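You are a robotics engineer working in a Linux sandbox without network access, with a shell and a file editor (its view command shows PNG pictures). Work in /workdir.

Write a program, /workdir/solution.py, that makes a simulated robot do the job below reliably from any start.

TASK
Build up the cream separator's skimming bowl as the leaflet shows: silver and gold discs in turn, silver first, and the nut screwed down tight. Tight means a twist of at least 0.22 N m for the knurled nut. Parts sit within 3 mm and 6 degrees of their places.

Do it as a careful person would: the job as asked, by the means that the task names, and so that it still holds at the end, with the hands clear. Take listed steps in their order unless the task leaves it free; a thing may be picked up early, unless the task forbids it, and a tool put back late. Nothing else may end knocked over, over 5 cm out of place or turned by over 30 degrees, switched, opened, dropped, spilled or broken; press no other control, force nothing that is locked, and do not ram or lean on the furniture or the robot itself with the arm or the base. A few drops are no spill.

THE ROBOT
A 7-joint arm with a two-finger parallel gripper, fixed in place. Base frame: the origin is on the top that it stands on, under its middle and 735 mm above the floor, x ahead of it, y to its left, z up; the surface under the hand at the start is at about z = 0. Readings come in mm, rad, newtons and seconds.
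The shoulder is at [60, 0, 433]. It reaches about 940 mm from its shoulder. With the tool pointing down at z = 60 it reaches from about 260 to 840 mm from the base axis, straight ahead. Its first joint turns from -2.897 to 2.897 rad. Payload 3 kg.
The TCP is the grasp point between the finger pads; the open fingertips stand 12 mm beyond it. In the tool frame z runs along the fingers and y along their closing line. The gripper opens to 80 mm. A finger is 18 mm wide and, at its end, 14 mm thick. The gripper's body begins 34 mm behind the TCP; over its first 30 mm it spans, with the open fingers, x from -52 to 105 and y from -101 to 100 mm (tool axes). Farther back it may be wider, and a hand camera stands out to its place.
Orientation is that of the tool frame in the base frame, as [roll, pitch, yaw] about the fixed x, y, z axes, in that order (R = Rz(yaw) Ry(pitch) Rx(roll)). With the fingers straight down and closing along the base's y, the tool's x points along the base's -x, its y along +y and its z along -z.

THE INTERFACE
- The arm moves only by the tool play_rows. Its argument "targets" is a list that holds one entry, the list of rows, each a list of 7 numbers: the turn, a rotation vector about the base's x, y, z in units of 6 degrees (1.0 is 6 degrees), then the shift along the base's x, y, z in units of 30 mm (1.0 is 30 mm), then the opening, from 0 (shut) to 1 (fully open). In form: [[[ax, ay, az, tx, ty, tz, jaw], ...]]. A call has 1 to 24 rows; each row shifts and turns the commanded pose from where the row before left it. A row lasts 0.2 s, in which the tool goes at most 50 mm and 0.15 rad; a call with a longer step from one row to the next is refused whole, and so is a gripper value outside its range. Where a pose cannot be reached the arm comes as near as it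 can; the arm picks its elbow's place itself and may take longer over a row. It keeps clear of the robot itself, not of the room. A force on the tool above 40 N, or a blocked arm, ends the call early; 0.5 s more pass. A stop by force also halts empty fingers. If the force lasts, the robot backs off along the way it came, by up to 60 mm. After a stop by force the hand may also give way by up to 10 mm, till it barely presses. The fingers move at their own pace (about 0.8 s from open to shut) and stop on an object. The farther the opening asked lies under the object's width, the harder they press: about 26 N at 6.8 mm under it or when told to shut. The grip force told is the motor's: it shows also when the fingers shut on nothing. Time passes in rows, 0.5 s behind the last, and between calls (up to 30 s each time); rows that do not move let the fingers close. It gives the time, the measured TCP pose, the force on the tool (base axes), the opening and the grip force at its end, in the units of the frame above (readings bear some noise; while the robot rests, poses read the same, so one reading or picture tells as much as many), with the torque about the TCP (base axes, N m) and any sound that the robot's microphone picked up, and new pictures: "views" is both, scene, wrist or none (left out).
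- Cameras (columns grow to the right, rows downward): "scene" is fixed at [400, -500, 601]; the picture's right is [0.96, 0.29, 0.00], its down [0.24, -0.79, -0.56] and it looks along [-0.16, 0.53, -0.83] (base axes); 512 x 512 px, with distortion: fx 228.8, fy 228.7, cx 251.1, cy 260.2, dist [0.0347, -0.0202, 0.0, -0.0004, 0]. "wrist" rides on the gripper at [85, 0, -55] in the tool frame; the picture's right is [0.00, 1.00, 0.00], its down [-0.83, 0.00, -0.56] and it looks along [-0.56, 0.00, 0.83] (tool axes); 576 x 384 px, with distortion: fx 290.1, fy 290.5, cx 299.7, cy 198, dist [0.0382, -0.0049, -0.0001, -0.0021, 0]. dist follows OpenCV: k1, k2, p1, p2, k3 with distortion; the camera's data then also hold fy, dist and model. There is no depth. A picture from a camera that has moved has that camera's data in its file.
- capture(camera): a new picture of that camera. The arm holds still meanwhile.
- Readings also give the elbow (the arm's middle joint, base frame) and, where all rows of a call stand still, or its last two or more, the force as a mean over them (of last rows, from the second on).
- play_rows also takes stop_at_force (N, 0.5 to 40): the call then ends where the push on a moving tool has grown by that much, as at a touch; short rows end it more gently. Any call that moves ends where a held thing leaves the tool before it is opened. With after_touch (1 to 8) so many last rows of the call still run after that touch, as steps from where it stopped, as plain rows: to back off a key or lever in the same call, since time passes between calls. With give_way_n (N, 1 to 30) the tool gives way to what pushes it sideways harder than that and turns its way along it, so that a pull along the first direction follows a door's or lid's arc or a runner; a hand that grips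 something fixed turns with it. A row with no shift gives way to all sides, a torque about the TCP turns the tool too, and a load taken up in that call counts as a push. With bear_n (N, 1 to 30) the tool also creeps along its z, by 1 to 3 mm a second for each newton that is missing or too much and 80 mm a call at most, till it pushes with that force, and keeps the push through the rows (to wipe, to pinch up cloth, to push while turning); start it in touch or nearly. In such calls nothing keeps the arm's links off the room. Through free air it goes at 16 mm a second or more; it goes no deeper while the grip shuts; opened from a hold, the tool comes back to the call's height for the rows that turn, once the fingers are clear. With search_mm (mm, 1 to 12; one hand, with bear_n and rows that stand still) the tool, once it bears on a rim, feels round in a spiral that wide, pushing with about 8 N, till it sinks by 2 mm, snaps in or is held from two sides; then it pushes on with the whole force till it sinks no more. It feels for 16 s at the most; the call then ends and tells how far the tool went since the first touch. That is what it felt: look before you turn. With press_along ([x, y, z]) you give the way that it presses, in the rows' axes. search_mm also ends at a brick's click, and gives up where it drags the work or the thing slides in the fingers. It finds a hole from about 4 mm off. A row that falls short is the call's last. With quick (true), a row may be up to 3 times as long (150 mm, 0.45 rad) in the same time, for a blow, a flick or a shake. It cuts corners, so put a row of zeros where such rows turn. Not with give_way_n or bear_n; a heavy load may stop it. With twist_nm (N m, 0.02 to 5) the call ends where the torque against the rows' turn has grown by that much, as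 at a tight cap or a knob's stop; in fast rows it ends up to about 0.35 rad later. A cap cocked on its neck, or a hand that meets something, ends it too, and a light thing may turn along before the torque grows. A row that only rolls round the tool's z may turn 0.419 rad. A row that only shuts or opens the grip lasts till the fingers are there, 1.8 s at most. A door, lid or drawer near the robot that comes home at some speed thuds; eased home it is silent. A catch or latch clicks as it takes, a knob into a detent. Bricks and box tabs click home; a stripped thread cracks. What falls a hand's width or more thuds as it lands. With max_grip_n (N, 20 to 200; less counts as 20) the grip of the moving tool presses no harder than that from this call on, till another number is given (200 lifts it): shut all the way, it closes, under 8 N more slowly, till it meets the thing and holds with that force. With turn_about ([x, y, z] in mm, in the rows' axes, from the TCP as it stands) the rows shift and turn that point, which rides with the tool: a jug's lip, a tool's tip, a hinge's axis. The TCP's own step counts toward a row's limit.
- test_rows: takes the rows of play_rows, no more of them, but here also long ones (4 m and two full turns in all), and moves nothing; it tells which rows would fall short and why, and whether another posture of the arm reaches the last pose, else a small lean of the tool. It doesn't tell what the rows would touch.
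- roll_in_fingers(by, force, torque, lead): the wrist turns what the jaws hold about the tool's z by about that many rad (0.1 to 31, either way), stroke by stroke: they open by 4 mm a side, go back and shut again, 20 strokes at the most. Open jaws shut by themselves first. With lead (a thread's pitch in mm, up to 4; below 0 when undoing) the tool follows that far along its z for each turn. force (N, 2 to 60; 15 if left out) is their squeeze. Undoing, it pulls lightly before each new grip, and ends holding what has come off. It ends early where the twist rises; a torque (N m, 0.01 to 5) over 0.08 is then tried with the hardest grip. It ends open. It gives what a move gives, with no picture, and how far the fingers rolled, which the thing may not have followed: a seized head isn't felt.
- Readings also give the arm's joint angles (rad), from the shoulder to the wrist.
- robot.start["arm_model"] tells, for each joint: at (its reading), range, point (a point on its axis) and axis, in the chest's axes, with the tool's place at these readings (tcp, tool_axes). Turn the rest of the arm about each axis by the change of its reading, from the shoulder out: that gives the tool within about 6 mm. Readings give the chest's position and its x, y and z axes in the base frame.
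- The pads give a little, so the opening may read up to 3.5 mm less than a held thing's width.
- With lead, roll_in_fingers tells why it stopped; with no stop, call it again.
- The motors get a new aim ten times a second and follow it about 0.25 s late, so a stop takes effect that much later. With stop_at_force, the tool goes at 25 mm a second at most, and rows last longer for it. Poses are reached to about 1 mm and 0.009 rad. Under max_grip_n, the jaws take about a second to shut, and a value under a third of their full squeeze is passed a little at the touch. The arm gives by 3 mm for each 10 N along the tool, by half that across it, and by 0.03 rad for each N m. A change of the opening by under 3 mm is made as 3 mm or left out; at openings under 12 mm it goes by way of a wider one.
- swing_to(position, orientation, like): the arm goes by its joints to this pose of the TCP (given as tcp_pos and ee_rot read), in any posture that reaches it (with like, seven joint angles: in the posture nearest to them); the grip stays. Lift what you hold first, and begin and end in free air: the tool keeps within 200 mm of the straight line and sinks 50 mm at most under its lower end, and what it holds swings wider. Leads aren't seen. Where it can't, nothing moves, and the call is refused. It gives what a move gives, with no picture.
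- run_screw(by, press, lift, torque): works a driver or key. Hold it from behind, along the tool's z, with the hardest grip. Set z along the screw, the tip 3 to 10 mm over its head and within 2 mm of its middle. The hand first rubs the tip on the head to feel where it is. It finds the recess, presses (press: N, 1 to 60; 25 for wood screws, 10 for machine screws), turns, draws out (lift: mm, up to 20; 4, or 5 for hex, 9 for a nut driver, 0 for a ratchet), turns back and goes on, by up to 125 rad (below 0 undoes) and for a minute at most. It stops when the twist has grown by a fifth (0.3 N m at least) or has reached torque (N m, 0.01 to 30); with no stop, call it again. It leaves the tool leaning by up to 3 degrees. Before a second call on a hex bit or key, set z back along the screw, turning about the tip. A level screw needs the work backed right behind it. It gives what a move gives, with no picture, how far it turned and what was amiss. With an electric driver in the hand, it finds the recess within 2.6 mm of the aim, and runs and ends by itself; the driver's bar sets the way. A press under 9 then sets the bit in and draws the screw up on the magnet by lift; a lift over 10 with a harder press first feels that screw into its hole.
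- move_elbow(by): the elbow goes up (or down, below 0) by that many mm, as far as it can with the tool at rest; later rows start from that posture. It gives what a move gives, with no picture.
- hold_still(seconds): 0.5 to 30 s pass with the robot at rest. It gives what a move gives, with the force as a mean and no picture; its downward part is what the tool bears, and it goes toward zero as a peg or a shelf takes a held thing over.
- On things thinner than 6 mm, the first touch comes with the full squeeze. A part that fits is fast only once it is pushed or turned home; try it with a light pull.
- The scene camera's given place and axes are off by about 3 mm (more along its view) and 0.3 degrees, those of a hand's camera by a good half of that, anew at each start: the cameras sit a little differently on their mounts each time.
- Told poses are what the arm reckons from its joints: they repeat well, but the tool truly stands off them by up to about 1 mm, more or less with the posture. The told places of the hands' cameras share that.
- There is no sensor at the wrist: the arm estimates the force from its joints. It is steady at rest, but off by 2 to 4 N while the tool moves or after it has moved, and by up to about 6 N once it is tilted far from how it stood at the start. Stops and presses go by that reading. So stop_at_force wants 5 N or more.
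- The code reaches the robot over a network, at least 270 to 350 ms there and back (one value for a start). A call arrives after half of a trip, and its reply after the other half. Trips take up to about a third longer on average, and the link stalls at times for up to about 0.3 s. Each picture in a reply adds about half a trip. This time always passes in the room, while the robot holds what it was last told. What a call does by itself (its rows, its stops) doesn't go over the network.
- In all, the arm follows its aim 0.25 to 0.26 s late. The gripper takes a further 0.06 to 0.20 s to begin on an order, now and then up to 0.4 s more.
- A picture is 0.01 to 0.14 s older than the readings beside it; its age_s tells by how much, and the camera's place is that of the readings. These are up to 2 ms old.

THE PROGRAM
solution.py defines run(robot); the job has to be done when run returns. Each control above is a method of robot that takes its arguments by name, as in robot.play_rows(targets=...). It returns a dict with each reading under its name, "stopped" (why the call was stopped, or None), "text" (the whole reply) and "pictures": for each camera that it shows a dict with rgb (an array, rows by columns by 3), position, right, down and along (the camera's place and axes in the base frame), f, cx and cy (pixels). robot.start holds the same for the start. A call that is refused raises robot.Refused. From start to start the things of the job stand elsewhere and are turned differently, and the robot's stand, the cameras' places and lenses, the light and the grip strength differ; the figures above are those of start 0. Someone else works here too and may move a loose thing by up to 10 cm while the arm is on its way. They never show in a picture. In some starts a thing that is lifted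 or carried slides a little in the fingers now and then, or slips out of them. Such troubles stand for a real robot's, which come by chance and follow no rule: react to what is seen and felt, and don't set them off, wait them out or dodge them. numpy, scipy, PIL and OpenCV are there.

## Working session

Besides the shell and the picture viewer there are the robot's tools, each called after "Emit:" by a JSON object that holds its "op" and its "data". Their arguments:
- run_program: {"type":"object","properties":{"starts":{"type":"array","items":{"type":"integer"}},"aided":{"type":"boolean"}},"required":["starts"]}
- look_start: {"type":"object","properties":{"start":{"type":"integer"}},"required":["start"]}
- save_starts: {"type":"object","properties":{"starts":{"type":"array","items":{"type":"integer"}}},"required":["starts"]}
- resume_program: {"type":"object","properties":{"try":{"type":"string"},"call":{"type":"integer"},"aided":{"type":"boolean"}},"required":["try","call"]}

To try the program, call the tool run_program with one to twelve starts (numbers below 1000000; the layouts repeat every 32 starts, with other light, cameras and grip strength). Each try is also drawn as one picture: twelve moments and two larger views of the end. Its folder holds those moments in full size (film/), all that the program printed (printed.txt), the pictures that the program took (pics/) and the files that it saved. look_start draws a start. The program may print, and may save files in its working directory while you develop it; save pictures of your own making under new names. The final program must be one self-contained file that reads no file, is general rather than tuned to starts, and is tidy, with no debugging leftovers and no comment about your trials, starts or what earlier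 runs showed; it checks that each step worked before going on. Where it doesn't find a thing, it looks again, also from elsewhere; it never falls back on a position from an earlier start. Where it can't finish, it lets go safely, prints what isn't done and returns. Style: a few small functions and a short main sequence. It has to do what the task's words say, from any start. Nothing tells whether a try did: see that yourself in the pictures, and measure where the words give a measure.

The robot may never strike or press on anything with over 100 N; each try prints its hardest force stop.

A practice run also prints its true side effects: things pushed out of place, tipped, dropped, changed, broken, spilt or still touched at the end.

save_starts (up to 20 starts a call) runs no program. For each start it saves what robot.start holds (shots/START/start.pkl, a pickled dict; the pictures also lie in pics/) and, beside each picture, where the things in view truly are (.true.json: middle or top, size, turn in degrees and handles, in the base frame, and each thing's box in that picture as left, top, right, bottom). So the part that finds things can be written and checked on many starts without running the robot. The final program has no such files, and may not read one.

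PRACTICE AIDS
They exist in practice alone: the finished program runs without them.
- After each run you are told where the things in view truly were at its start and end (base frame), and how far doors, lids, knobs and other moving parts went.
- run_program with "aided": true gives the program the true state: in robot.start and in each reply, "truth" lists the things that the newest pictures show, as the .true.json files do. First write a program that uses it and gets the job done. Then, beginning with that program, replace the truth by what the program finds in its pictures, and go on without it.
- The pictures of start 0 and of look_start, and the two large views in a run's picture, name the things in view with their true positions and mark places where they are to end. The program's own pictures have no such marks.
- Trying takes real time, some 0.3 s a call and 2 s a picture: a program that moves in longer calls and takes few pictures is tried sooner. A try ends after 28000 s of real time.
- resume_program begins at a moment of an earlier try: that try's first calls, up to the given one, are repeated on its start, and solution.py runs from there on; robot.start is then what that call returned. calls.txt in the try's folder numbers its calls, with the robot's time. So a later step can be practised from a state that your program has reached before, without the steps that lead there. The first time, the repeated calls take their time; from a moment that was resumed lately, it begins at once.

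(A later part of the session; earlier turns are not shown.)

Emit:
{"op": "run_program", "data": {"starts": [0,1,5,10,12,15,19,22,25,26,27,31], "aided": true}}

```text
start 0: the program ran to its end; ended at 43 s after 23 calls; force stops 0; side effects: none; picture: runs/011_start0/film.png
truly, at the start (base frame, mm): milk distributor middle [319.0, -349.0, 32.0], turned -85.0 degrees; silver disc middle [675.0, -185.0, 36.0], turned 180.0 degrees; silver disc middle [675.0, -275.0, 36.0], turned 180.0 degrees; silver disc middle [585.0, -185.0, 36.0], turned 180.0 degrees; silver disc middle [585.0, -275.0, 36.0], turned 180.0 degrees; gold disc middle [175.0, -185.0, 36.0], turned 180.0 degrees; gold disc middle [175.0, -275.0, 36.0], turned 180.0 degrees; gold disc middle [85.0, -185.0, 36.0], turned 180.0 degrees; gold disc middle [85.0, -275.0, 36.0], turned 180.0 degrees; top disc middle [278.0, -84.0, 16.0], turned -169.0 degrees; bowl hood middle [387.0, -88.0, 38.0], turned -73.0 degrees; knurled nut middle [458.0, -330.0, 9.0], turned 55.0 degrees; bowl bottom middle [380.0, -230.0, 66.0], turned 180.0 degrees
truly, at the end (base frame, mm): milk distributor middle [319.0, -349.0, 32.0], turned -85.0 degrees; silver disc middle [675.0, -185.0, 36.0], turned 180.0 degrees; silver disc middle [675.0, -275.0, 36.0], turned 180.0 degrees; silver disc middle [585.0, -185.0, 36.0], turned 180.0 degrees; silver disc middle [585.0, -275.0, 36.0], turned 180.0 degrees; gold disc middle [175.0, -185.0, 36.0], turned 180.0 degrees; gold disc middle [175.0, -275.0, 36.0], turned 180.0 degrees; gold disc middle [85.0, -185.0, 36.0], turned 180.0 degrees; gold disc middle [85.0, -275.0, 36.0], turned 180.0 degrees; top disc middle [278.0, -84.0, 16.0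], turned -169.0 degrees; bowl hood middle [387.0, -88.0, 38.0], turned -73.0 degrees; knurled nut middle [458.0, -330.0, 9.0], turned 55.0 degrees; bowl bottom middle [380.0, -230.0, 66.0], turned 180.0 degrees; skimming bowl leaflet middle [378.0, -521.0, 133.0], turned 177.0 degrees
t1 [ 472.5 -110.2  420. ] [472.0, -110.0, 420.3] F [0.5, -0.8, -2.4] w 80.0 0.1  
t3 [417.5 -95.5 420. ] [417.4, -95.3, 419.5] F [1.9, -3.1, -1.7] w 80.0 0.1  
t43 [ 371.5 -242.4  164.6] [371.4, -242.2, 164.5] F [0.6, -1.7, 0.5] w 0.0 19.4  ['mean force: [0.35, -1.48, 0.33]']
FULL GRIP 19.4

start 1: the program ran to its end; ended at 40 s after 23 calls; force stops 0; side effects: none; picture: runs/011_start1/film.png
truly, at the start (base frame, mm): milk distributor middle [387.0, 472.0, 32.0], turned -28.0 degrees; silver disc middle [235.0, 775.0, 36.0], turned -90.0 degrees; silver disc middle [325.0, 775.0, 36.0], turned -90.0 degrees; silver disc middle [235.0, 685.0, 36.0], turned -90.0 degrees; silver disc middle [325.0, 685.0, 36.0], turned -90.0 degrees; gold disc middle [235.0, 275.0, 36.0], turned -90.0 degrees; gold disc middle [325.0, 275.0, 36.0], turned -90.0 degrees; gold disc middle [235.0, 185.0, 36.0], turned -90.0 degrees; gold disc middle [325.0, 185.0, 36.0], turned -90.0 degrees; top disc middle [138.0, 401.0, 16.0], turned -13.0 degrees; bowl hood middle [392.0, 584.0, 38.0], turned -171.0 degrees; knurled nut middle [187.0, 113.0, 9.0], turned -36.0 degrees; bowl bottom middle [280.0, 480.0, 66.0], turned -90.0 degrees; skimming bowl leaflet middle [563.0, 599.0, 133.0], turned -85.0 degrees
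truly, at the end (base frame, mm): milk distributor middle [387.0, 472.0, 32.0], turned -28.0 degrees; silver disc middle [235.0, 775.0, 36.0], turned -90.0 degrees; silver disc middle [235.0, 685.0, 36.0], turned -90.0 degrees; silver disc middle [325.0, 685.0, 36.0], turned -90.0 degrees; gold disc middle [235.0, 275.0, 36.0], turned -90.0 degrees; gold disc middle [325.0, 275.0, 36.0], turned -90.0 degrees; gold disc middle [235.0, 185.0, 36.0], turned -90.0 degrees; gold disc middle [325.0, 185.0, 36.0], turned -90.0 degrees; top disc middle [138.0, 401.0, 16.0], turned -13.0 degrees; bowl hood middle [392.0, 584.0, 38.0], turned -171.0 degrees; knurled nut middle [187.0, 113.0, 9.0], turned -36.0 degrees; bowl bottom middle [280.0, 480.0, 66.0], turned -90.0 degrees; skimming bowl leaflet middle [563.0, 599.0, 133.0], turned -85.0 degrees
t1 [262.7 419.9 420. ] [262.6, 419.9, 420.4] F [2.0, 0.0, 0.8] w 80.0 0.2  
t2 [220.9 333.2 420. ] [220.8, 332.9, 419.8] F [1.6, 0.8, 1.6] w 80.0 0.0  
t40 [293.5 474.1 164.7] [293.5, 474.1, 164.7] F [1.7, 0.0, 0.8] w 0.0 31.7  ['mean force: [1.63, -0.03, 0.98]']
FULL GRIP 31.7

start 5: the program ran to its end; ended at 42 s after 23 calls; force stops 0; side effects: none; picture: runs/011_start5/film.png
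truly, at the start (base frame, mm): milk distributor middle [456.0, 149.0, 32.0], turned -116.0 degrees; silver disc middle [643.0, 240.0, 36.0], turned -135.0 degrees; silver disc middle [707.0, 177.0, 36.0], turned -135.0 degrees; silver disc middle [580.0, 177.0, 36.0], turned -135.0 degrees; silver disc middle [643.0, 113.0, 36.0], turned -135.0 degrees; gold disc middle [290.0, -113.0, 36.0], turned -135.0 degrees; gold disc middle [354.0, -177.0, 36.0], turned -135.0 degrees; gold disc middle [226.0, -177.0, 36.0], turned -135.0 degrees; gold disc middle [290.0, -240.0, 36.0], turned -135.0 degrees; top disc middle [285.0, 65.0, 16.0], turned -55.0 degrees; bowl hood middle [623.0, -18.0, 38.0], turned 111.0 degrees; knurled nut middle [126.0, -188.0, 9.0], turned -96.0 degrees; bowl bottom middle [467.0, 0.0, 66.0], turned -135.0 degrees; skimming bowl leaflet middle [696.0, -213.0, 133.0], turned -137.0 degrees
truly, at the end (base frame, mm): milk distributor middle [456.0, 149.0, 32.0], turned -116.0 degrees; silver disc middle [707.0, 177.0, 36.0], turned -135.0 degrees; silver disc middle [580.0, 177.0, 36.0], turned -135.0 degrees; silver disc middle [643.0, 113.0, 36.0], turned -135.0 degrees; gold disc middle [290.0, -113.0, 36.0], turned -135.0 degrees; gold disc middle [354.0, -177.0, 36.0], turned -135.0 degrees; gold disc middle [226.0, -177.0, 36.0], turned -135.0 degrees; gold disc middle [290.0, -240.0, 36.0], turned -135.0 degrees; top disc middle [285.0, 65.0, 16.0], turned -55.0 degrees; bowl hood middle [623.0, -18.0, 38.0], turned 111.0 degrees; knurled nut middle [126.0, -188.0, 9.0], turned -96.0 degrees; bowl bottom middle [467.0, 0.0, 66.0], turned -135.0 degrees; skimming bowl leaflet middle [696.0, -213.0, 133.0], turned -137.0 degrees
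t1 [477.8 -83.7 420. ] [477.6, -83.8, 420.1] F [-1.5, -0.2, -0.4] w 80.0 0.1  
t2 [422.8 -72.7 420. ] [422.2, -72.8, 419.5] F [-0.4, -0.5, -0.3] w 80.0 0.0  
t42 [467.2 -15.2 165.2] [467.0, -15.1, 165.0] F [0.2, 2.1, -1.0] w 0.0 32.6  ['mean force: [0.16, 2.15, -0.93]']
FULL GRIP 32.6

start 10: the program ran to its end; ended at 41 s after 23 calls; force stops 0; side effects: none; picture: runs/011_start10/film.png
truly, at the start (base frame, mm): milk distributor middle [338.0, 583.0, 32.0], turned -16.0 degrees; silver disc middle [185.0, 775.0, 36.0], turned -90.0 degrees; silver disc middle [275.0, 775.0, 36.0], turned -90.0 degrees; silver disc middle [185.0, 685.0, 36.0], turned -90.0 degrees; silver disc middle [275.0, 685.0, 36.0], turned -90.0 degrees; gold disc middle [185.0, 275.0, 36.0], turned -90.0 degrees; gold disc middle [275.0, 275.0, 36.0], turned -90.0 degrees; gold disc middle [185.0, 185.0, 36.0], turned -90.0 degrees; gold disc middle [275.0, 185.0, 36.0], turned -90.0 degrees; top disc middle [91.0, 551.0, 16.0], turned 148.0 degrees; bowl hood middle [90.0, 444.0, 38.0], turned 114.0 degrees; knurled nut middle [263.0, 363.0, 9.0], turned 29.0 degrees; bowl bottom middle [230.0, 480.0, 66.0], turned -90.0 degrees; skimming bowl leaflet middle [522.0, 589.0, 133.0], turned -101.0 degrees
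truly, at the end (base frame, mm): milk distributor middle [338.0, 583.0, 32.0], turned -16.0 degrees; silver disc middle [185.0, 775.0, 36.0], turned -90.0 degrees; silver disc middle [275.0, 775.0, 36.0], turned -90.0 degrees; silver disc middle [185.0, 685.0, 36.0], turned -90.0 degrees; silver disc middle [275.0, 685.0, 36.0], turned -90.0 degrees; gold disc middle [185.0, 275.0, 36.0], turned -90.0 degrees; gold disc middle [275.0, 275.0, 36.0], turned -90.0 degrees; gold disc middle [185.0, 185.0, 36.0], turned -90.0 degrees; gold disc middle [275.0, 185.0, 36.0], turned -90.0 degrees; top disc middle [91.0, 551.0, 16.0], turned 148.0 degrees; bowl hood middle [90.0, 444.0, 38.0], turned 114.0 degrees; knurled nut middle [263.0, 363.0, 9.0], turned 29.0 degrees; bowl bottom middle [230.0, 480.0, 66.0], turned -90.0 degrees; skimming bowl leaflet middle [522.0, 589.0, 133.0], turned -101.0 degrees
t1 [392.5 311.8 420. ] [392.5, 311.6, 420.2] F [-0.9, 0.5, -1.2] w 79.9 0.0  
t2 [329.9 253.1 420. ] [329.8, 252.8, 419.8] F [0.4, 1.4, -0.9] w 79.9 0.0  
t41 [244.4 475.2 165. ] [244.4, 475.3, 165.0] F [-0.5, 0.9, -1.5] w 0.0 21.5  ['mean force: [-0.5, 0.96, -1.52]']
FULL GRIP 21.5

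start 12: the program ran to its end; ended at 40 s after 23 calls; force stops 0; side effects: none; picture: runs/011_start12/film.png
truly, at the start (base frame, mm): milk distributor middle [104.0, 467.0, 32.0], turned -138.0 degrees; silver disc middle [285.0, 725.0, 36.0], turned -90.0 degrees; silver disc middle [375.0, 725.0, 36.0], turned -90.0 degrees; silver disc middle [285.0, 635.0, 36.0], turned -90.0 degrees; silver disc middle [375.0, 635.0, 36.0], turned -90.0 degrees; gold disc middle [285.0, 225.0, 36.0], turned -90.0 degrees; gold disc middle [375.0, 225.0, 36.0], turned -90.0 degrees; gold disc middle [285.0, 135.0, 36.0], turned -90.0 degrees; gold disc middle [375.0, 135.0, 36.0], turned -90.0 degrees; top disc middle [458.0, 362.0, 16.0], turned 87.0 degrees; bowl hood middle [177.0, 609.0, 38.0], turned -92.0 degrees; knurled nut middle [223.0, 321.0, 9.0], turned -48.0 degrees
truly, at the end (base frame, mm): milk distributor middle [104.0, 467.0, 32.0], turned -138.0 degrees; silver disc middle [285.0, 725.0, 36.0], turned -90.0 degrees; silver disc middle [375.0, 725.0, 36.0], turned -90.0 degrees; silver disc middle [285.0, 635.0, 36.0], turned -90.0 degrees; silver disc middle [375.0, 635.0, 36.0], turned -90.0 degrees; gold disc middle [285.0, 225.0, 36.0], turned -90.0 degrees; gold disc middle [375.0, 225.0, 36.0], turned -90.0 degrees; gold disc middle [285.0, 135.0, 36.0], turned -90.0 degrees; gold disc middle [375.0, 135.0, 36.0], turned -90.0 degrees; top disc middle [458.0, 362.0, 16.0], turned 87.0 degrees; bowl hood middle [177.0, 609.0, 38.0], turned -92.0 degrees; knurled nut middle [223.0, 321.0, 9.0], turned -48.0 degrees; bowl bottom middle [330.0, 430.0, 66.0], turned -90.0 degrees; skimming bowl leaflet middle [631.0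, 363.0, 133.0], turned -90.0 degrees
t1 [ -8.8 411.4 420. ] [-8.9, 411.0, 420.4] F [-0.6, -0.8, -0.6] w 80.0 0.2  
t2 [ -1.  364.9 420. ] [-1.1, 365.1, 419.9] F [-1.2, 1.6, -0.9] w 80.0 0.0  
t39 [342.5 421.9 164.9] [342.6, 421.9, 164.9] F [-1.1, -1.6, -3.0] w 0.0 14.5  ['mean force: [-1.14, -1.55, -2.96]']
FULL GRIP 14.5

start 15: the program ran to its end; ended at 40 s after 23 calls; force stops 0; side effects: none; picture: runs/011_start15/film.png
truly, at the start (base frame, mm): milk distributor middle [462.0, 9.0, 32.0], turned -46.0 degrees; silver disc middle [276.0, 42.0, 36.0], turned 45.0 degrees; silver disc middle [212.0, 106.0, 36.0], turned 45.0 degrees; silver disc middle [339.0, 106.0, 36.0], turned 45.0 degrees; silver disc middle [276.0, 170.0, 36.0], turned 45.0 degrees; gold disc middle [629.0, 396.0, 36.0], turned 45.0 degrees; gold disc middle [566.0, 459.0, 36.0], turned 45.0 degrees; gold disc middle [693.0, 459.0, 36.0], turned 45.0 degrees; gold disc middle [629.0, 523.0, 36.0], turned 45.0 degrees; top disc middle [555.0, 138.0, 16.0], turned -95.0 degrees; bowl hood middle [184.0, 230.0, 38.0], turned -60.0 degrees; knurled nut middle [597.0, 297.0, 9.0], turned -98.0 degrees; skimming bowl leaflet middle [354.0, 564.0, 133.0], turned 34.0 degrees; bowl bottom middle [453.0, 283.0, 66.0], turned 45.0 degrees
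truly, at the end (base frame, mm): silver disc middle [276.0, 42.0, 36.0], turned 45.0 degrees; silver disc middle [212.0, 106.0, 36.0], turned 45.0 degrees; silver disc middle [339.0, 106.0, 36.0], turned 45.0 degrees; silver disc middle [276.0, 170.0, 36.0], turned 45.0 degrees; gold disc middle [629.0, 396.0, 36.0], turned 45.0 degrees; gold disc middle [566.0, 459.0, 36.0], turned 45.0 degrees; gold disc middle [693.0, 459.0, 36.0], turned 45.0 degrees; gold disc middle [629.0, 523.0, 36.0], turned 45.0 degrees; top disc middle [555.0, 138.0, 16.0], turned -95.0 degrees; bowl hood middle [184.0, 230.0, 38.0], turned -60.0 degrees; knurled nut middle [597.0, 297.0, 9.0], turned -98.0 degrees; bowl bottom middle [453.0, 283.0, 66.0], turned 45.0 degrees; skimming bowl leaflet middle [354.0, 564.0, 133.0], turned 34.0 degrees
t1 [228.4 389.9 420. ] [228.6, 389.1, 420.6] F [-0.8, 0.6, -0.6] w 80.2 0.0  
t2 [206.7 339.7 420. ] [207.2, 339.0, 419.6] F [-1.0, -0.5, 1.0] w 80.2 0.0  
t40 [461.4 270.8 164.4] [461.4, 270.7, 164.4] F [-3.0, 0.6, 2.2] w 0.0 22.9  ['mean force: [-2.91, 0.42, 2.04]']
FULL GRIP 22.9

start 19: the program ran to its end; ended at 38 s after 23 calls; force stops 1, the hardest at 40 N; side effects: none; picture: runs/011_start19/film.png
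truly, at the start (base frame, mm): milk distributor middle [303.0, 585.0, 32.0], turned -22.0 degrees; silver disc middle [573.0, 665.0, 36.0], turned -135.0 degrees; silver disc middle [636.0, 601.0, 36.0], turned -135.0 degrees; silver disc middle [509.0, 601.0, 36.0], turned -135.0 degrees; silver disc middle [573.0, 537.0, 36.0], turned -135.0 degrees; gold disc middle [219.0, 311.0, 36.0], turned -135.0 degrees; gold disc middle [283.0, 247.0, 36.0], turned -135.0 degrees; gold disc middle [156.0, 247.0, 36.0], turned -135.0 degrees; gold disc middle [219.0, 184.0, 36.0], turned -135.0 degrees; top disc middle [190.0, 485.0, 16.0], turned -170.0 degrees; bowl hood middle [690.0, 431.0, 38.0], turned 82.0 degrees; knurled nut middle [232.0, 407.0, 9.0], turned 6.0 degrees; skimming bowl leaflet middle [553.0, 143.0, 133.0], turned -141.0 degrees; bowl bottom middle [396.0, 424.0, 66.0], turned -135.0 degrees
truly, at the end (base frame, mm): milk distributor middle [303.0, 585.0, 32.0], turned -22.0 degrees; silver disc middle [573.0, 665.0, 36.0], turned -135.0 degrees; silver disc middle [636.0, 601.0, 36.0], turned -135.0 degrees; silver disc middle [509.0, 601.0, 36.0], turned -135.0 degrees; silver disc middle [573.0, 537.0, 36.0], turned -135.0 degrees; gold disc middle [219.0, 311.0, 36.0], turned -135.0 degrees; gold disc middle [283.0, 247.0, 36.0], turned -135.0 degrees; gold disc middle [156.0, 247.0, 36.0], turned -135.0 degrees; gold disc middle [219.0, 184.0, 36.0], turned -135.0 degrees; top disc middle [190.0, 485.0, 16.0], turned -170.0 degrees; bowl hood middle [690.0, 431.0, 38.0], turned 82.0 degrees; knurled nut middle [232.0, 407.0, 9.0], turned 6.0 degrees; bowl bottom middle [396.0, 424.0, 66.0], turned -135.0 degrees; skimming bowl leaflet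 middle [553.0, 143.0, 133.0], turned -141.0 degrees
t1 [465.7 136.8 420. ] [465.3, 136.8, 421.3] F [0.2, -0.1, 0.5] w 80.2 0.0  
t2 [410.6 118.2 420. ] [410.6, 118.5, 420.4] F [-0.1, 0.7, 0.7] w 80.2 0.1  
t38 [408.  414.8 164.6] [408.1, 414.9, 165.0] F [0.0, -1.5, -1.1] w 0.0 27.4  ['mean force: [0.23, -1.04, -0.99]', 'hardest press of base, trunk or arm so far: 31 N', 'stops so far: 1, the hardest at 40 N']
FULL GRIP 27.4

start 22: the program ran to its end; ended at 40 s after 23 calls; force stops 0; side effects: none; picture: runs/011_start22/film.png
truly, at the start (base frame, mm): milk distributor middle [82.0, 714.0, 32.0], turned 2.0 degrees; silver disc middle [185.0, 725.0, 36.0], turned -90.0 degrees; silver disc middle [275.0, 725.0, 36.0], turned -90.0 degrees; silver disc middle [185.0, 635.0, 36.0], turned -90.0 degrees; silver disc middle [275.0, 635.0, 36.0], turned -90.0 degrees; gold disc middle [185.0, 225.0, 36.0], turned -90.0 degrees; gold disc middle [275.0, 225.0, 36.0], turned -90.0 degrees; gold disc middle [185.0, 135.0, 36.0], turned -90.0 degrees; gold disc middle [275.0, 135.0, 36.0], turned -90.0 degrees; top disc middle [440.0, 159.0, 16.0], turned -67.0 degrees; bowl hood middle [344.0, 357.0, 38.0], turned 132.0 degrees; knurled nut middle [151.0, 292.0, 9.0], turned -85.0 degrees; bowl bottom middle [230.0, 430.0, 66.0], turned -90.0 degrees
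truly, at the end (base frame, mm): milk distributor middle [82.0, 714.0, 32.0], turned 2.0 degrees; silver disc middle [185.0, 725.0, 36.0], turned -90.0 degrees; silver disc middle [275.0, 725.0, 36.0], turned -90.0 degrees; silver disc middle [185.0, 635.0, 36.0], turned -90.0 degrees; silver disc middle [275.0, 635.0, 36.0], turned -90.0 degrees; gold disc middle [185.0, 225.0, 36.0], turned -90.0 degrees; gold disc middle [275.0, 225.0, 36.0], turned -90.0 degrees; gold disc middle [275.0, 135.0, 36.0], turned -90.0 degrees; top disc middle [440.0, 159.0, 16.0], turned -67.0 degrees; bowl hood middle [344.0, 357.0, 38.0], turned 132.0 degrees; knurled nut middle [151.0, 292.0, 9.0], turned -85.0 degrees; bowl bottom middle [230.0, 430.0, 66.0], turned -90.0 degrees; skimming bowl leaflet middle [543.0, 487.0, 133.0], turned -96.0 degrees
t1 [176.4 457.6 420. ] [176.4, 457.4, 420.3] F [-0.2, -1.2, -1.2] w 80.1 0.0  
t2 [151.2 358.6 420. ] [150.9, 358.1, 419.5] F [-1.6, 0.6, -0.2] w 80.1 0.0  
t40 [244.2 424.5 164.6] [244.1, 424.6, 164.8] F [0.5, -0.9, 0.1] w 0.0 19.8  ['mean force: [0.49, -0.87, 0.07]']
FULL GRIP 19.8

start 25: the program ran to its end; ended at 40 s after 23 calls; force stops 0; side effects: none; picture: runs/011_start25/film.png
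truly, at the start (base frame, mm): milk distributor middle [187.0, 680.0, 32.0], turned -145.0 degrees; silver disc middle [285.0, 775.0, 36.0], turned -90.0 degrees; silver disc middle [375.0, 775.0, 36.0], turned -90.0 degrees; silver disc middle [285.0, 685.0, 36.0], turned -90.0 degrees; silver disc middle [375.0, 685.0, 36.0], turned -90.0 degrees; gold disc middle [285.0, 275.0, 36.0], turned -90.0 degrees; gold disc middle [375.0, 275.0, 36.0], turned -90.0 degrees; gold disc middle [285.0, 185.0, 36.0], turned -90.0 degrees; gold disc middle [375.0, 185.0, 36.0], turned -90.0 degrees; top disc middle [174.0, 463.0, 16.0], turned -161.0 degrees; bowl hood middle [479.0, 515.0, 38.0], turned 32.0 degrees; knurled nut middle [491.0, 393.0, 9.0], turned -134.0 degrees; bowl bottom middle [330.0, 480.0, 66.0], turned -90.0 degrees
truly, at the end (base frame, mm): milk distributor middle [187.0, 680.0, 32.0], turned -145.0 degrees; silver disc middle [375.0, 775.0, 36.0], turned -90.0 degrees; silver disc middle [285.0, 685.0, 36.0], turned -90.0 degrees; silver disc middle [375.0, 685.0, 36.0], turned -90.0 degrees; gold disc middle [285.0, 275.0, 36.0], turned -90.0 degrees; gold disc middle [375.0, 275.0, 36.0], turned -90.0 degrees; gold disc middle [285.0, 185.0, 36.0], turned -90.0 degrees; gold disc middle [375.0, 185.0, 36.0], turned -90.0 degrees; top disc middle [174.0, 463.0, 16.0], turned -161.0 degrees; bowl hood middle [479.0, 515.0, 38.0], turned 32.0 degrees; knurled nut middle [491.0, 393.0, 9.0], turned -134.0 degrees; bowl bottom middle [330.0, 480.0, 66.0], turned -90.0 degrees; skimming bowl leaflet middle [657.0, 514.0, 133.0], turned -92.0 degrees
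t1 [192.8 483.2 420. ] [192.6, 482.5, 420.2] F [0.1, -0.1, 1.6] w 80.1 0.0  
t3 [158.1 356.8 420. ] [157.7, 356.8, 419.9] F [0.0, 0.7, 2.0] w 80.1 0.0  
t40 [342.9 472.5 164.6] [343.0, 472.5, 164.7] F [-1.2, 0.4, 1.0] w 0.0 28.9  ['mean force: [-1.17, 0.4, 0.99]']
FULL GRIP 28.9

start 26: the program crashed; ended at 13 s after 8 calls; force stops 0; side effects: none; picture: runs/011_start26/film.png
truly, at the start (base frame, mm): milk distributor middle [334.0, 396.0, 32.0], turned -151.0 degrees; silver disc middle [714.0, 523.0, 36.0], turned -135.0 degrees; silver disc middle [778.0, 460.0, 36.0], turned -135.0 degrees; silver disc middle [650.0, 460.0, 36.0], turned -135.0 degrees; silver disc middle [714.0, 396.0, 36.0], turned -135.0 degrees; gold disc middle [361.0, 170.0, 36.0], turned -135.0 degrees; gold disc middle [424.0, 106.0, 36.0], turned -135.0 degrees; gold disc middle [297.0, 106.0, 36.0], turned -135.0 degrees; gold disc middle [361.0, 42.0, 36.0], turned -135.0 degrees; top disc middle [504.0, 526.0, 16.0], turned -113.0 degrees; bowl hood middle [667.0, 242.0, 38.0], turned -174.0 degrees; knurled nut middle [535.0, -77.0, 9.0], turned 46.0 degrees
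truly, at the end (base frame, mm): milk distributor middle [334.0, 396.0, 32.0], turned -151.0 degrees; silver disc middle [714.0, 523.0, 36.0], turned -135.0 degrees; silver disc middle [778.0, 460.0, 36.0], turned -135.0 degrees; silver disc middle [650.0, 460.0, 36.0], turned -135.0 degrees; silver disc middle [714.0, 396.0, 36.0], turned -135.0 degrees; gold disc middle [361.0, 170.0, 36.0], turned -135.0 degrees; gold disc middle [424.0, 106.0, 36.0], turned -135.0 degrees; gold disc middle [297.0, 106.0, 36.0], turned -135.0 degrees; gold disc middle [361.0, 42.0, 36.0], turned -135.0 degrees; top disc middle [504.0, 526.0, 16.0], turned -113.0 degrees; bowl hood middle [667.0, 242.0, 38.0], turned -174.0 degrees; knurled nut middle [535.0, -77.0, 9.0], turned 46.0 degrees; washing soda tin middle [354.0, -382.0, 65.0], turned -135.0 degrees
t1 [ 78.1 424.  420. ] [78.1, 424.3, 421.0] F [-0.7, 0.2, -1.2] w 79.9 0.0  
t3 [ 75.8 369.7 420. ] [76.2, 369.3, 420.2] F [-1.8, 1.2, -1.0] w 79.9 0.0  
Traceback (most recent call last):
  File "solution.py", line 140, in run
    T=list(log.values()); B=np.array([t for t in T if t['name']=='bowl bottom'][0]['centre']); B[2]=0
                                     ~~~~~~~~~~~~~~~~~~~~~~~~~~~~~~~~~~~~~~~~~~^^^
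IndexError: list index out of range

start 27: the program ran to its end; ended at 33 s after 21 calls; force stops 0; side effects: none; picture: runs/011_start27/film.png
truly, at the start (base frame, mm): milk distributor middle [280.0, 519.0, 32.0], turned -1.0 degrees; silver disc middle [285.0, 425.0, 36.0], turned -90.0 degrees; silver disc middle [375.0, 425.0, 36.0], turned -90.0 degrees; silver disc middle [285.0, 335.0, 36.0], turned -90.0 degrees; silver disc middle [375.0, 335.0, 36.0], turned -90.0 degrees; gold disc middle [285.0, -75.0, 36.0], turned -90.0 degrees; gold disc middle [375.0, -75.0, 36.0], turned -90.0 degrees; gold disc middle [285.0, -165.0, 36.0], turned -90.0 degrees; gold disc middle [375.0, -165.0, 36.0], turned -90.0 degrees; top disc middle [352.0, 241.0, 16.0], turned -141.0 degrees; bowl hood middle [466.0, 132.0, 38.0], turned -19.0 degrees; knurled nut middle [445.0, -23.0, 9.0], turned 86.0 degrees; skimming bowl leaflet middle [632.0, 50.0, 133.0], turned -91.0 degrees; bowl bottom middle [330.0, 130.0, 66.0], turned -90.0 degrees
truly, at the end (base frame, mm): milk distributor middle [280.0, 519.0, 32.0], turned -1.0 degrees; silver disc middle [285.0, 425.0, 36.0], turned -90.0 degrees; silver disc middle [375.0, 425.0, 36.0], turned -90.0 degrees; silver disc middle [285.0, 335.0, 36.0], turned -90.0 degrees; silver disc middle [375.0, 335.0, 36.0], turned -90.0 degrees; gold disc middle [285.0, -75.0, 36.0], turned -90.0 degrees; gold disc middle [285.0, -165.0, 36.0], turned -90.0 degrees; top disc middle [352.0, 241.0, 16.0], turned -141.0 degrees; bowl hood middle [466.0, 132.0, 38.0], turned -19.0 degrees; bowl bottom middle [330.0, 130.0, 66.0], turned -90.0 degrees; skimming bowl leaflet middle [632.0, 50.0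, 133.0], turned -91.0 degrees
t1 [510.  230.7 420. ] [509.6, 230.4, 420.0] F [0.2, -1.2, 0.1] w 80.0 0.1  
t3 [389.3 168.8 420. ] [388.9, 168.5, 419.7] F [0.4, -0.6, 1.4] w 80.0 0.0  
no ik [316.48497495 123.49276572 185.        ] 385.70995378081125 0
t33 [337.1 116.4 164.7] [337.0, 116.5, 164.8] F [-2.1, 1.4, 1.6] w 0.0 20.6  ['mean force: [-2.1, 1.47, 1.57]']
FULL GRIP 20.6

start 31: the program ran to its end; ended at 42 s after 23 calls; force stops 0; side effects: none; picture: runs/011_start31/film.png
truly, at the start (base frame, mm): milk distributor middle [415.0, 132.0, 32.0], turned 44.0 degrees; silver disc middle [785.0, 382.0, 36.0], turned -135.0 degrees; silver disc middle [849.0, 318.0, 36.0], turned -135.0 degrees; silver disc middle [721.0, 318.0, 36.0], turned -135.0 degrees; silver disc middle [785.0, 255.0, 36.0], turned -135.0 degrees; gold disc middle [431.0, 28.0, 36.0], turned -135.0 degrees; gold disc middle [495.0, -35.0, 36.0], turned -135.0 degrees; gold disc middle [368.0, -35.0, 36.0], turned -135.0 degrees; gold disc middle [431.0, -99.0, 36.0], turned -135.0 degrees; top disc middle [421.0, 231.0, 16.0], turned -43.0 degrees; bowl hood middle [709.0, 72.0, 38.0], turned 0.0 degrees; knurled nut middle [341.0, 102.0, 9.0], turned -152.0 degrees; bowl bottom middle [608.0, 141.0, 66.0], turned -135.0 degrees; skimming bowl leaflet middle [847.0, -46.0, 133.0], turned -138.0 degrees
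truly, at the end (base frame, mm): milk distributor middle [415.0, 132.0, 32.0], turned 44.0 degrees; silver disc middle [785.0, 382.0, 36.0], turned -135.0 degrees; silver disc middle [849.0, 318.0, 36.0], turned -135.0 degrees; silver disc middle [721.0, 318.0, 36.0], turned -135.0 degrees; silver disc middle [785.0, 255.0, 36.0], turned -135.0 degrees; gold disc middle [431.0, 28.0, 36.0], turned -135.0 degrees; gold disc middle [495.0, -35.0, 36.0], turned -135.0 degrees; gold disc middle [368.0, -35.0, 36.0], turned -135.0 degrees; gold disc middle [431.0, -99.0, 36.0], turned -135.0 degrees; top disc middle [421.0, 231.0, 16.0], turned -43.0 degrees; bowl hood middle [709.0, 72.0, 38.0], turned 0.0 degrees; knurled nut middle [341.0, 102.0, 9.0], turned -152.0 degrees; bowl bottom middle [608.0, 141.0, 66.0], turned -135.0 degrees; skimming bowl leaflet middle [847.0, -46.0, 133.0], turned -138.0 degrees
t1 [ 474.1 -104.9  420. ] [474.0, -104.8, 420.1] F [0.4, -1.6, -0.3] w 80.1 0.1  
t3 [418.7 -90.9 420. ] [418.8, -90.5, 419.9] F [0.8, -0.8, -1.0] w 80.1 0.1  
t42 [611.5 126.3 164.8] [611.3, 126.7, 164.8] F [-0.2, -1.2, -3.6] w 0.0 27.2  ['mean force: [-0.16, -1.41, -3.45]']
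FULL GRIP 27.2
```

```bash
cd /workdir; ls; ls runs dev tmp | head -150; cat dev/kin.py
```

```text
dev
pics
runs
shots
solution.py
start0
tmp
dev:
arm0.py
feas.py
kin.py
layouts.py

runs:
002_start1
004_start2
005_start3
006_start8
007_start8
008_start8
009_start8
010_start8
011_start0
011_start1
011_start10
011_start12
011_start15
011_start19
011_start22
011_start25
011_start26
011_start27
011_start31
011_start5

tmp:
a.png
b.png
lib.py
scenes0.png
scenes1.png
sum.py
sum2.py
wrists0.png
wrists1.png
import numpy as np
from scipy.spatial.transform import Rotation as Rot

UP = np.array([0.0, 0.0, 1.0])


def orientation(heading, tilt):
    """Tool axes with the hand camera on the side `heading`, raised by `tilt` (degrees)."""
    angles = np.stack(np.broadcast_arrays(heading, -np.asarray(tilt), 180.0), -1)
    return Rot.from_euler("ZYX", angles, degrees=True).as_matrix()


class Kinematics:
    def __init__(self, start):
        model, chest = start["arm_model"], np.array(start["chest position"])
        self.home, self.limits = np.array(model["at"]), np.array(model["range"])
        self.points = np.array(model["point"]) + chest
        self.axes = np.array(model["axis"])
        self.axes /= np.linalg.norm(self.axes, axis=1, keepdims=True)
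        self.tcp = np.array(model["tcp"]) + chest
        self.tool = Rot.from_matrix(np.array(model["tool_axes"]).T).as_matrix()

    def forward(self, q):
        R, t, points, axes = np.tile(np.eye(3), (len(q), 1, 1)), np.zeros((len(q), 3)), [], []
        for point, axis, turn in zip(self.points, self.axes, (q - self.home).T):
            points.append(R @ point + t)
            axes.append(R @ axis)
            R = R @ Rot.from_rotvec(turn[:, None] * axis).as_matrix()
            t = points[-1] - R @ point
        return R @ self.tcp + t, R @ self.tool, np.stack(points, 1), np.stack(axes, 1)

    def inverse(self, p, R, q=None):
        if q is None:
            out = p - 200 * R[:, :, 2] - self.points[0]
            azimuth = np.arctan2(out[:, 1], out[:, 0])
            roll = azimuth - np.arctan2(-R[:, 0, 1], R[:, 1, 1])
            q = np.tile([0, 0.4, 0, 1.9, 0, 0.8, 0], (len(p), 1))
            q[:, 0], q[:, 6] = azimuth, (roll + 1.25 * np.pi) % (2 * np.pi) - 1.25 * np.pi
        for _ in range(30):
            at, axes_at, points, axes = self.forward(q)
            error = np.hstack([(p - at) / 300, Rot.from_matrix(R @ axes_at.transpose(0, 2, 1)).as_rotvec()])
            J = np.concatenate([np.cross(axes, at[:, None] - points) / 300, axes], 2)
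            J[:, 2] = 0
            step = np.linalg.solve(J @ J.transpose(0, 2, 1) + 1e-4 * np.eye(7), J @ error[..., None])[..., 0]
            step *= np.minimum(1, 0.35 / (np.abs(step).max(1, keepdims=True) + 1e-9))
            q = np.clip(q + step, *self.limits.T)
            q[:, 3] = np.maximum(q[:, 3], 0.5)
        spare = np.minimum(q - self.limits[:, 0], self.limits[:, 1] - q).min(1)
        return q, np.where(np.linalg.norm(error, axis=1) < 1e-3, spare, -1.0)


def hand_spheres(opening):
    """Balls (x, y, z, radius) in tool axes that cover the hand."""
    half = opening / 2
    balls = [(x, s * (half + 7), z, 7) for s in (-1, 1) for x in (-3, 3) for z in (6, -2)]
    balls += [(0, s * (half + y), z, 11) for s in (-1, 1) for y, z in ((12, -14), (17, -28))]
    balls += [(x, y, -44, 10) for x in (-11, 11) for y in range(-91, 92, 14)]
    balls += [(0, y, -72, 26) for y in range(-78, 79, 26)]
    balls += [(-43, y, z, 11) for y in (-7, 7) for z in (-54, -75)]
    balls += [(88, 0, -66, 22), (55, 0, -88, 12), (0, 0, -115, 45), (0, 0, -160, 52), (0, 0, -205, 58), (0, 0, -245, 52)]
    return np.array(balls, float)


def convex_gap(points, planes):
    return (points @ planes[:, :3].T - planes[:, 3]).max(-1)


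def box_planes(low, high):
    return np.vstack([np.c_[np.eye(3), high], -np.c_[np.eye(3), low]])


def clearance(kin, q, balls, posts, solids):
    p, R, joints, _ = kin.forward(q)
    centres = np.concatenate([p[:, None] + balls[:, :3] @ R.transpose(0, 2, 1), joints[:, 5:6], (0.7 * joints[:, 5:6] + 0.3 * joints[:, 3:4])], 1)
    radii = np.r_[balls[:, 3], 75, 70]
    posts = np.array(posts)
    side = np.linalg.norm(centres[:, :, None, :2] - posts[:, :2], axis=-1) - posts[:, 2]
    above = centres[:, :, None, 2] - posts[:, 3]
    gap = np.where((side > 0) & (above > 0), np.hypot(side, above), np.maximum(side, above)).min(-1)
    for planes in solids:
        gap = np.minimum(gap, convex_gap(centres, planes))
    return (gap - radii).min(1), (centres[:, :, 2] - radii).min(1)
```

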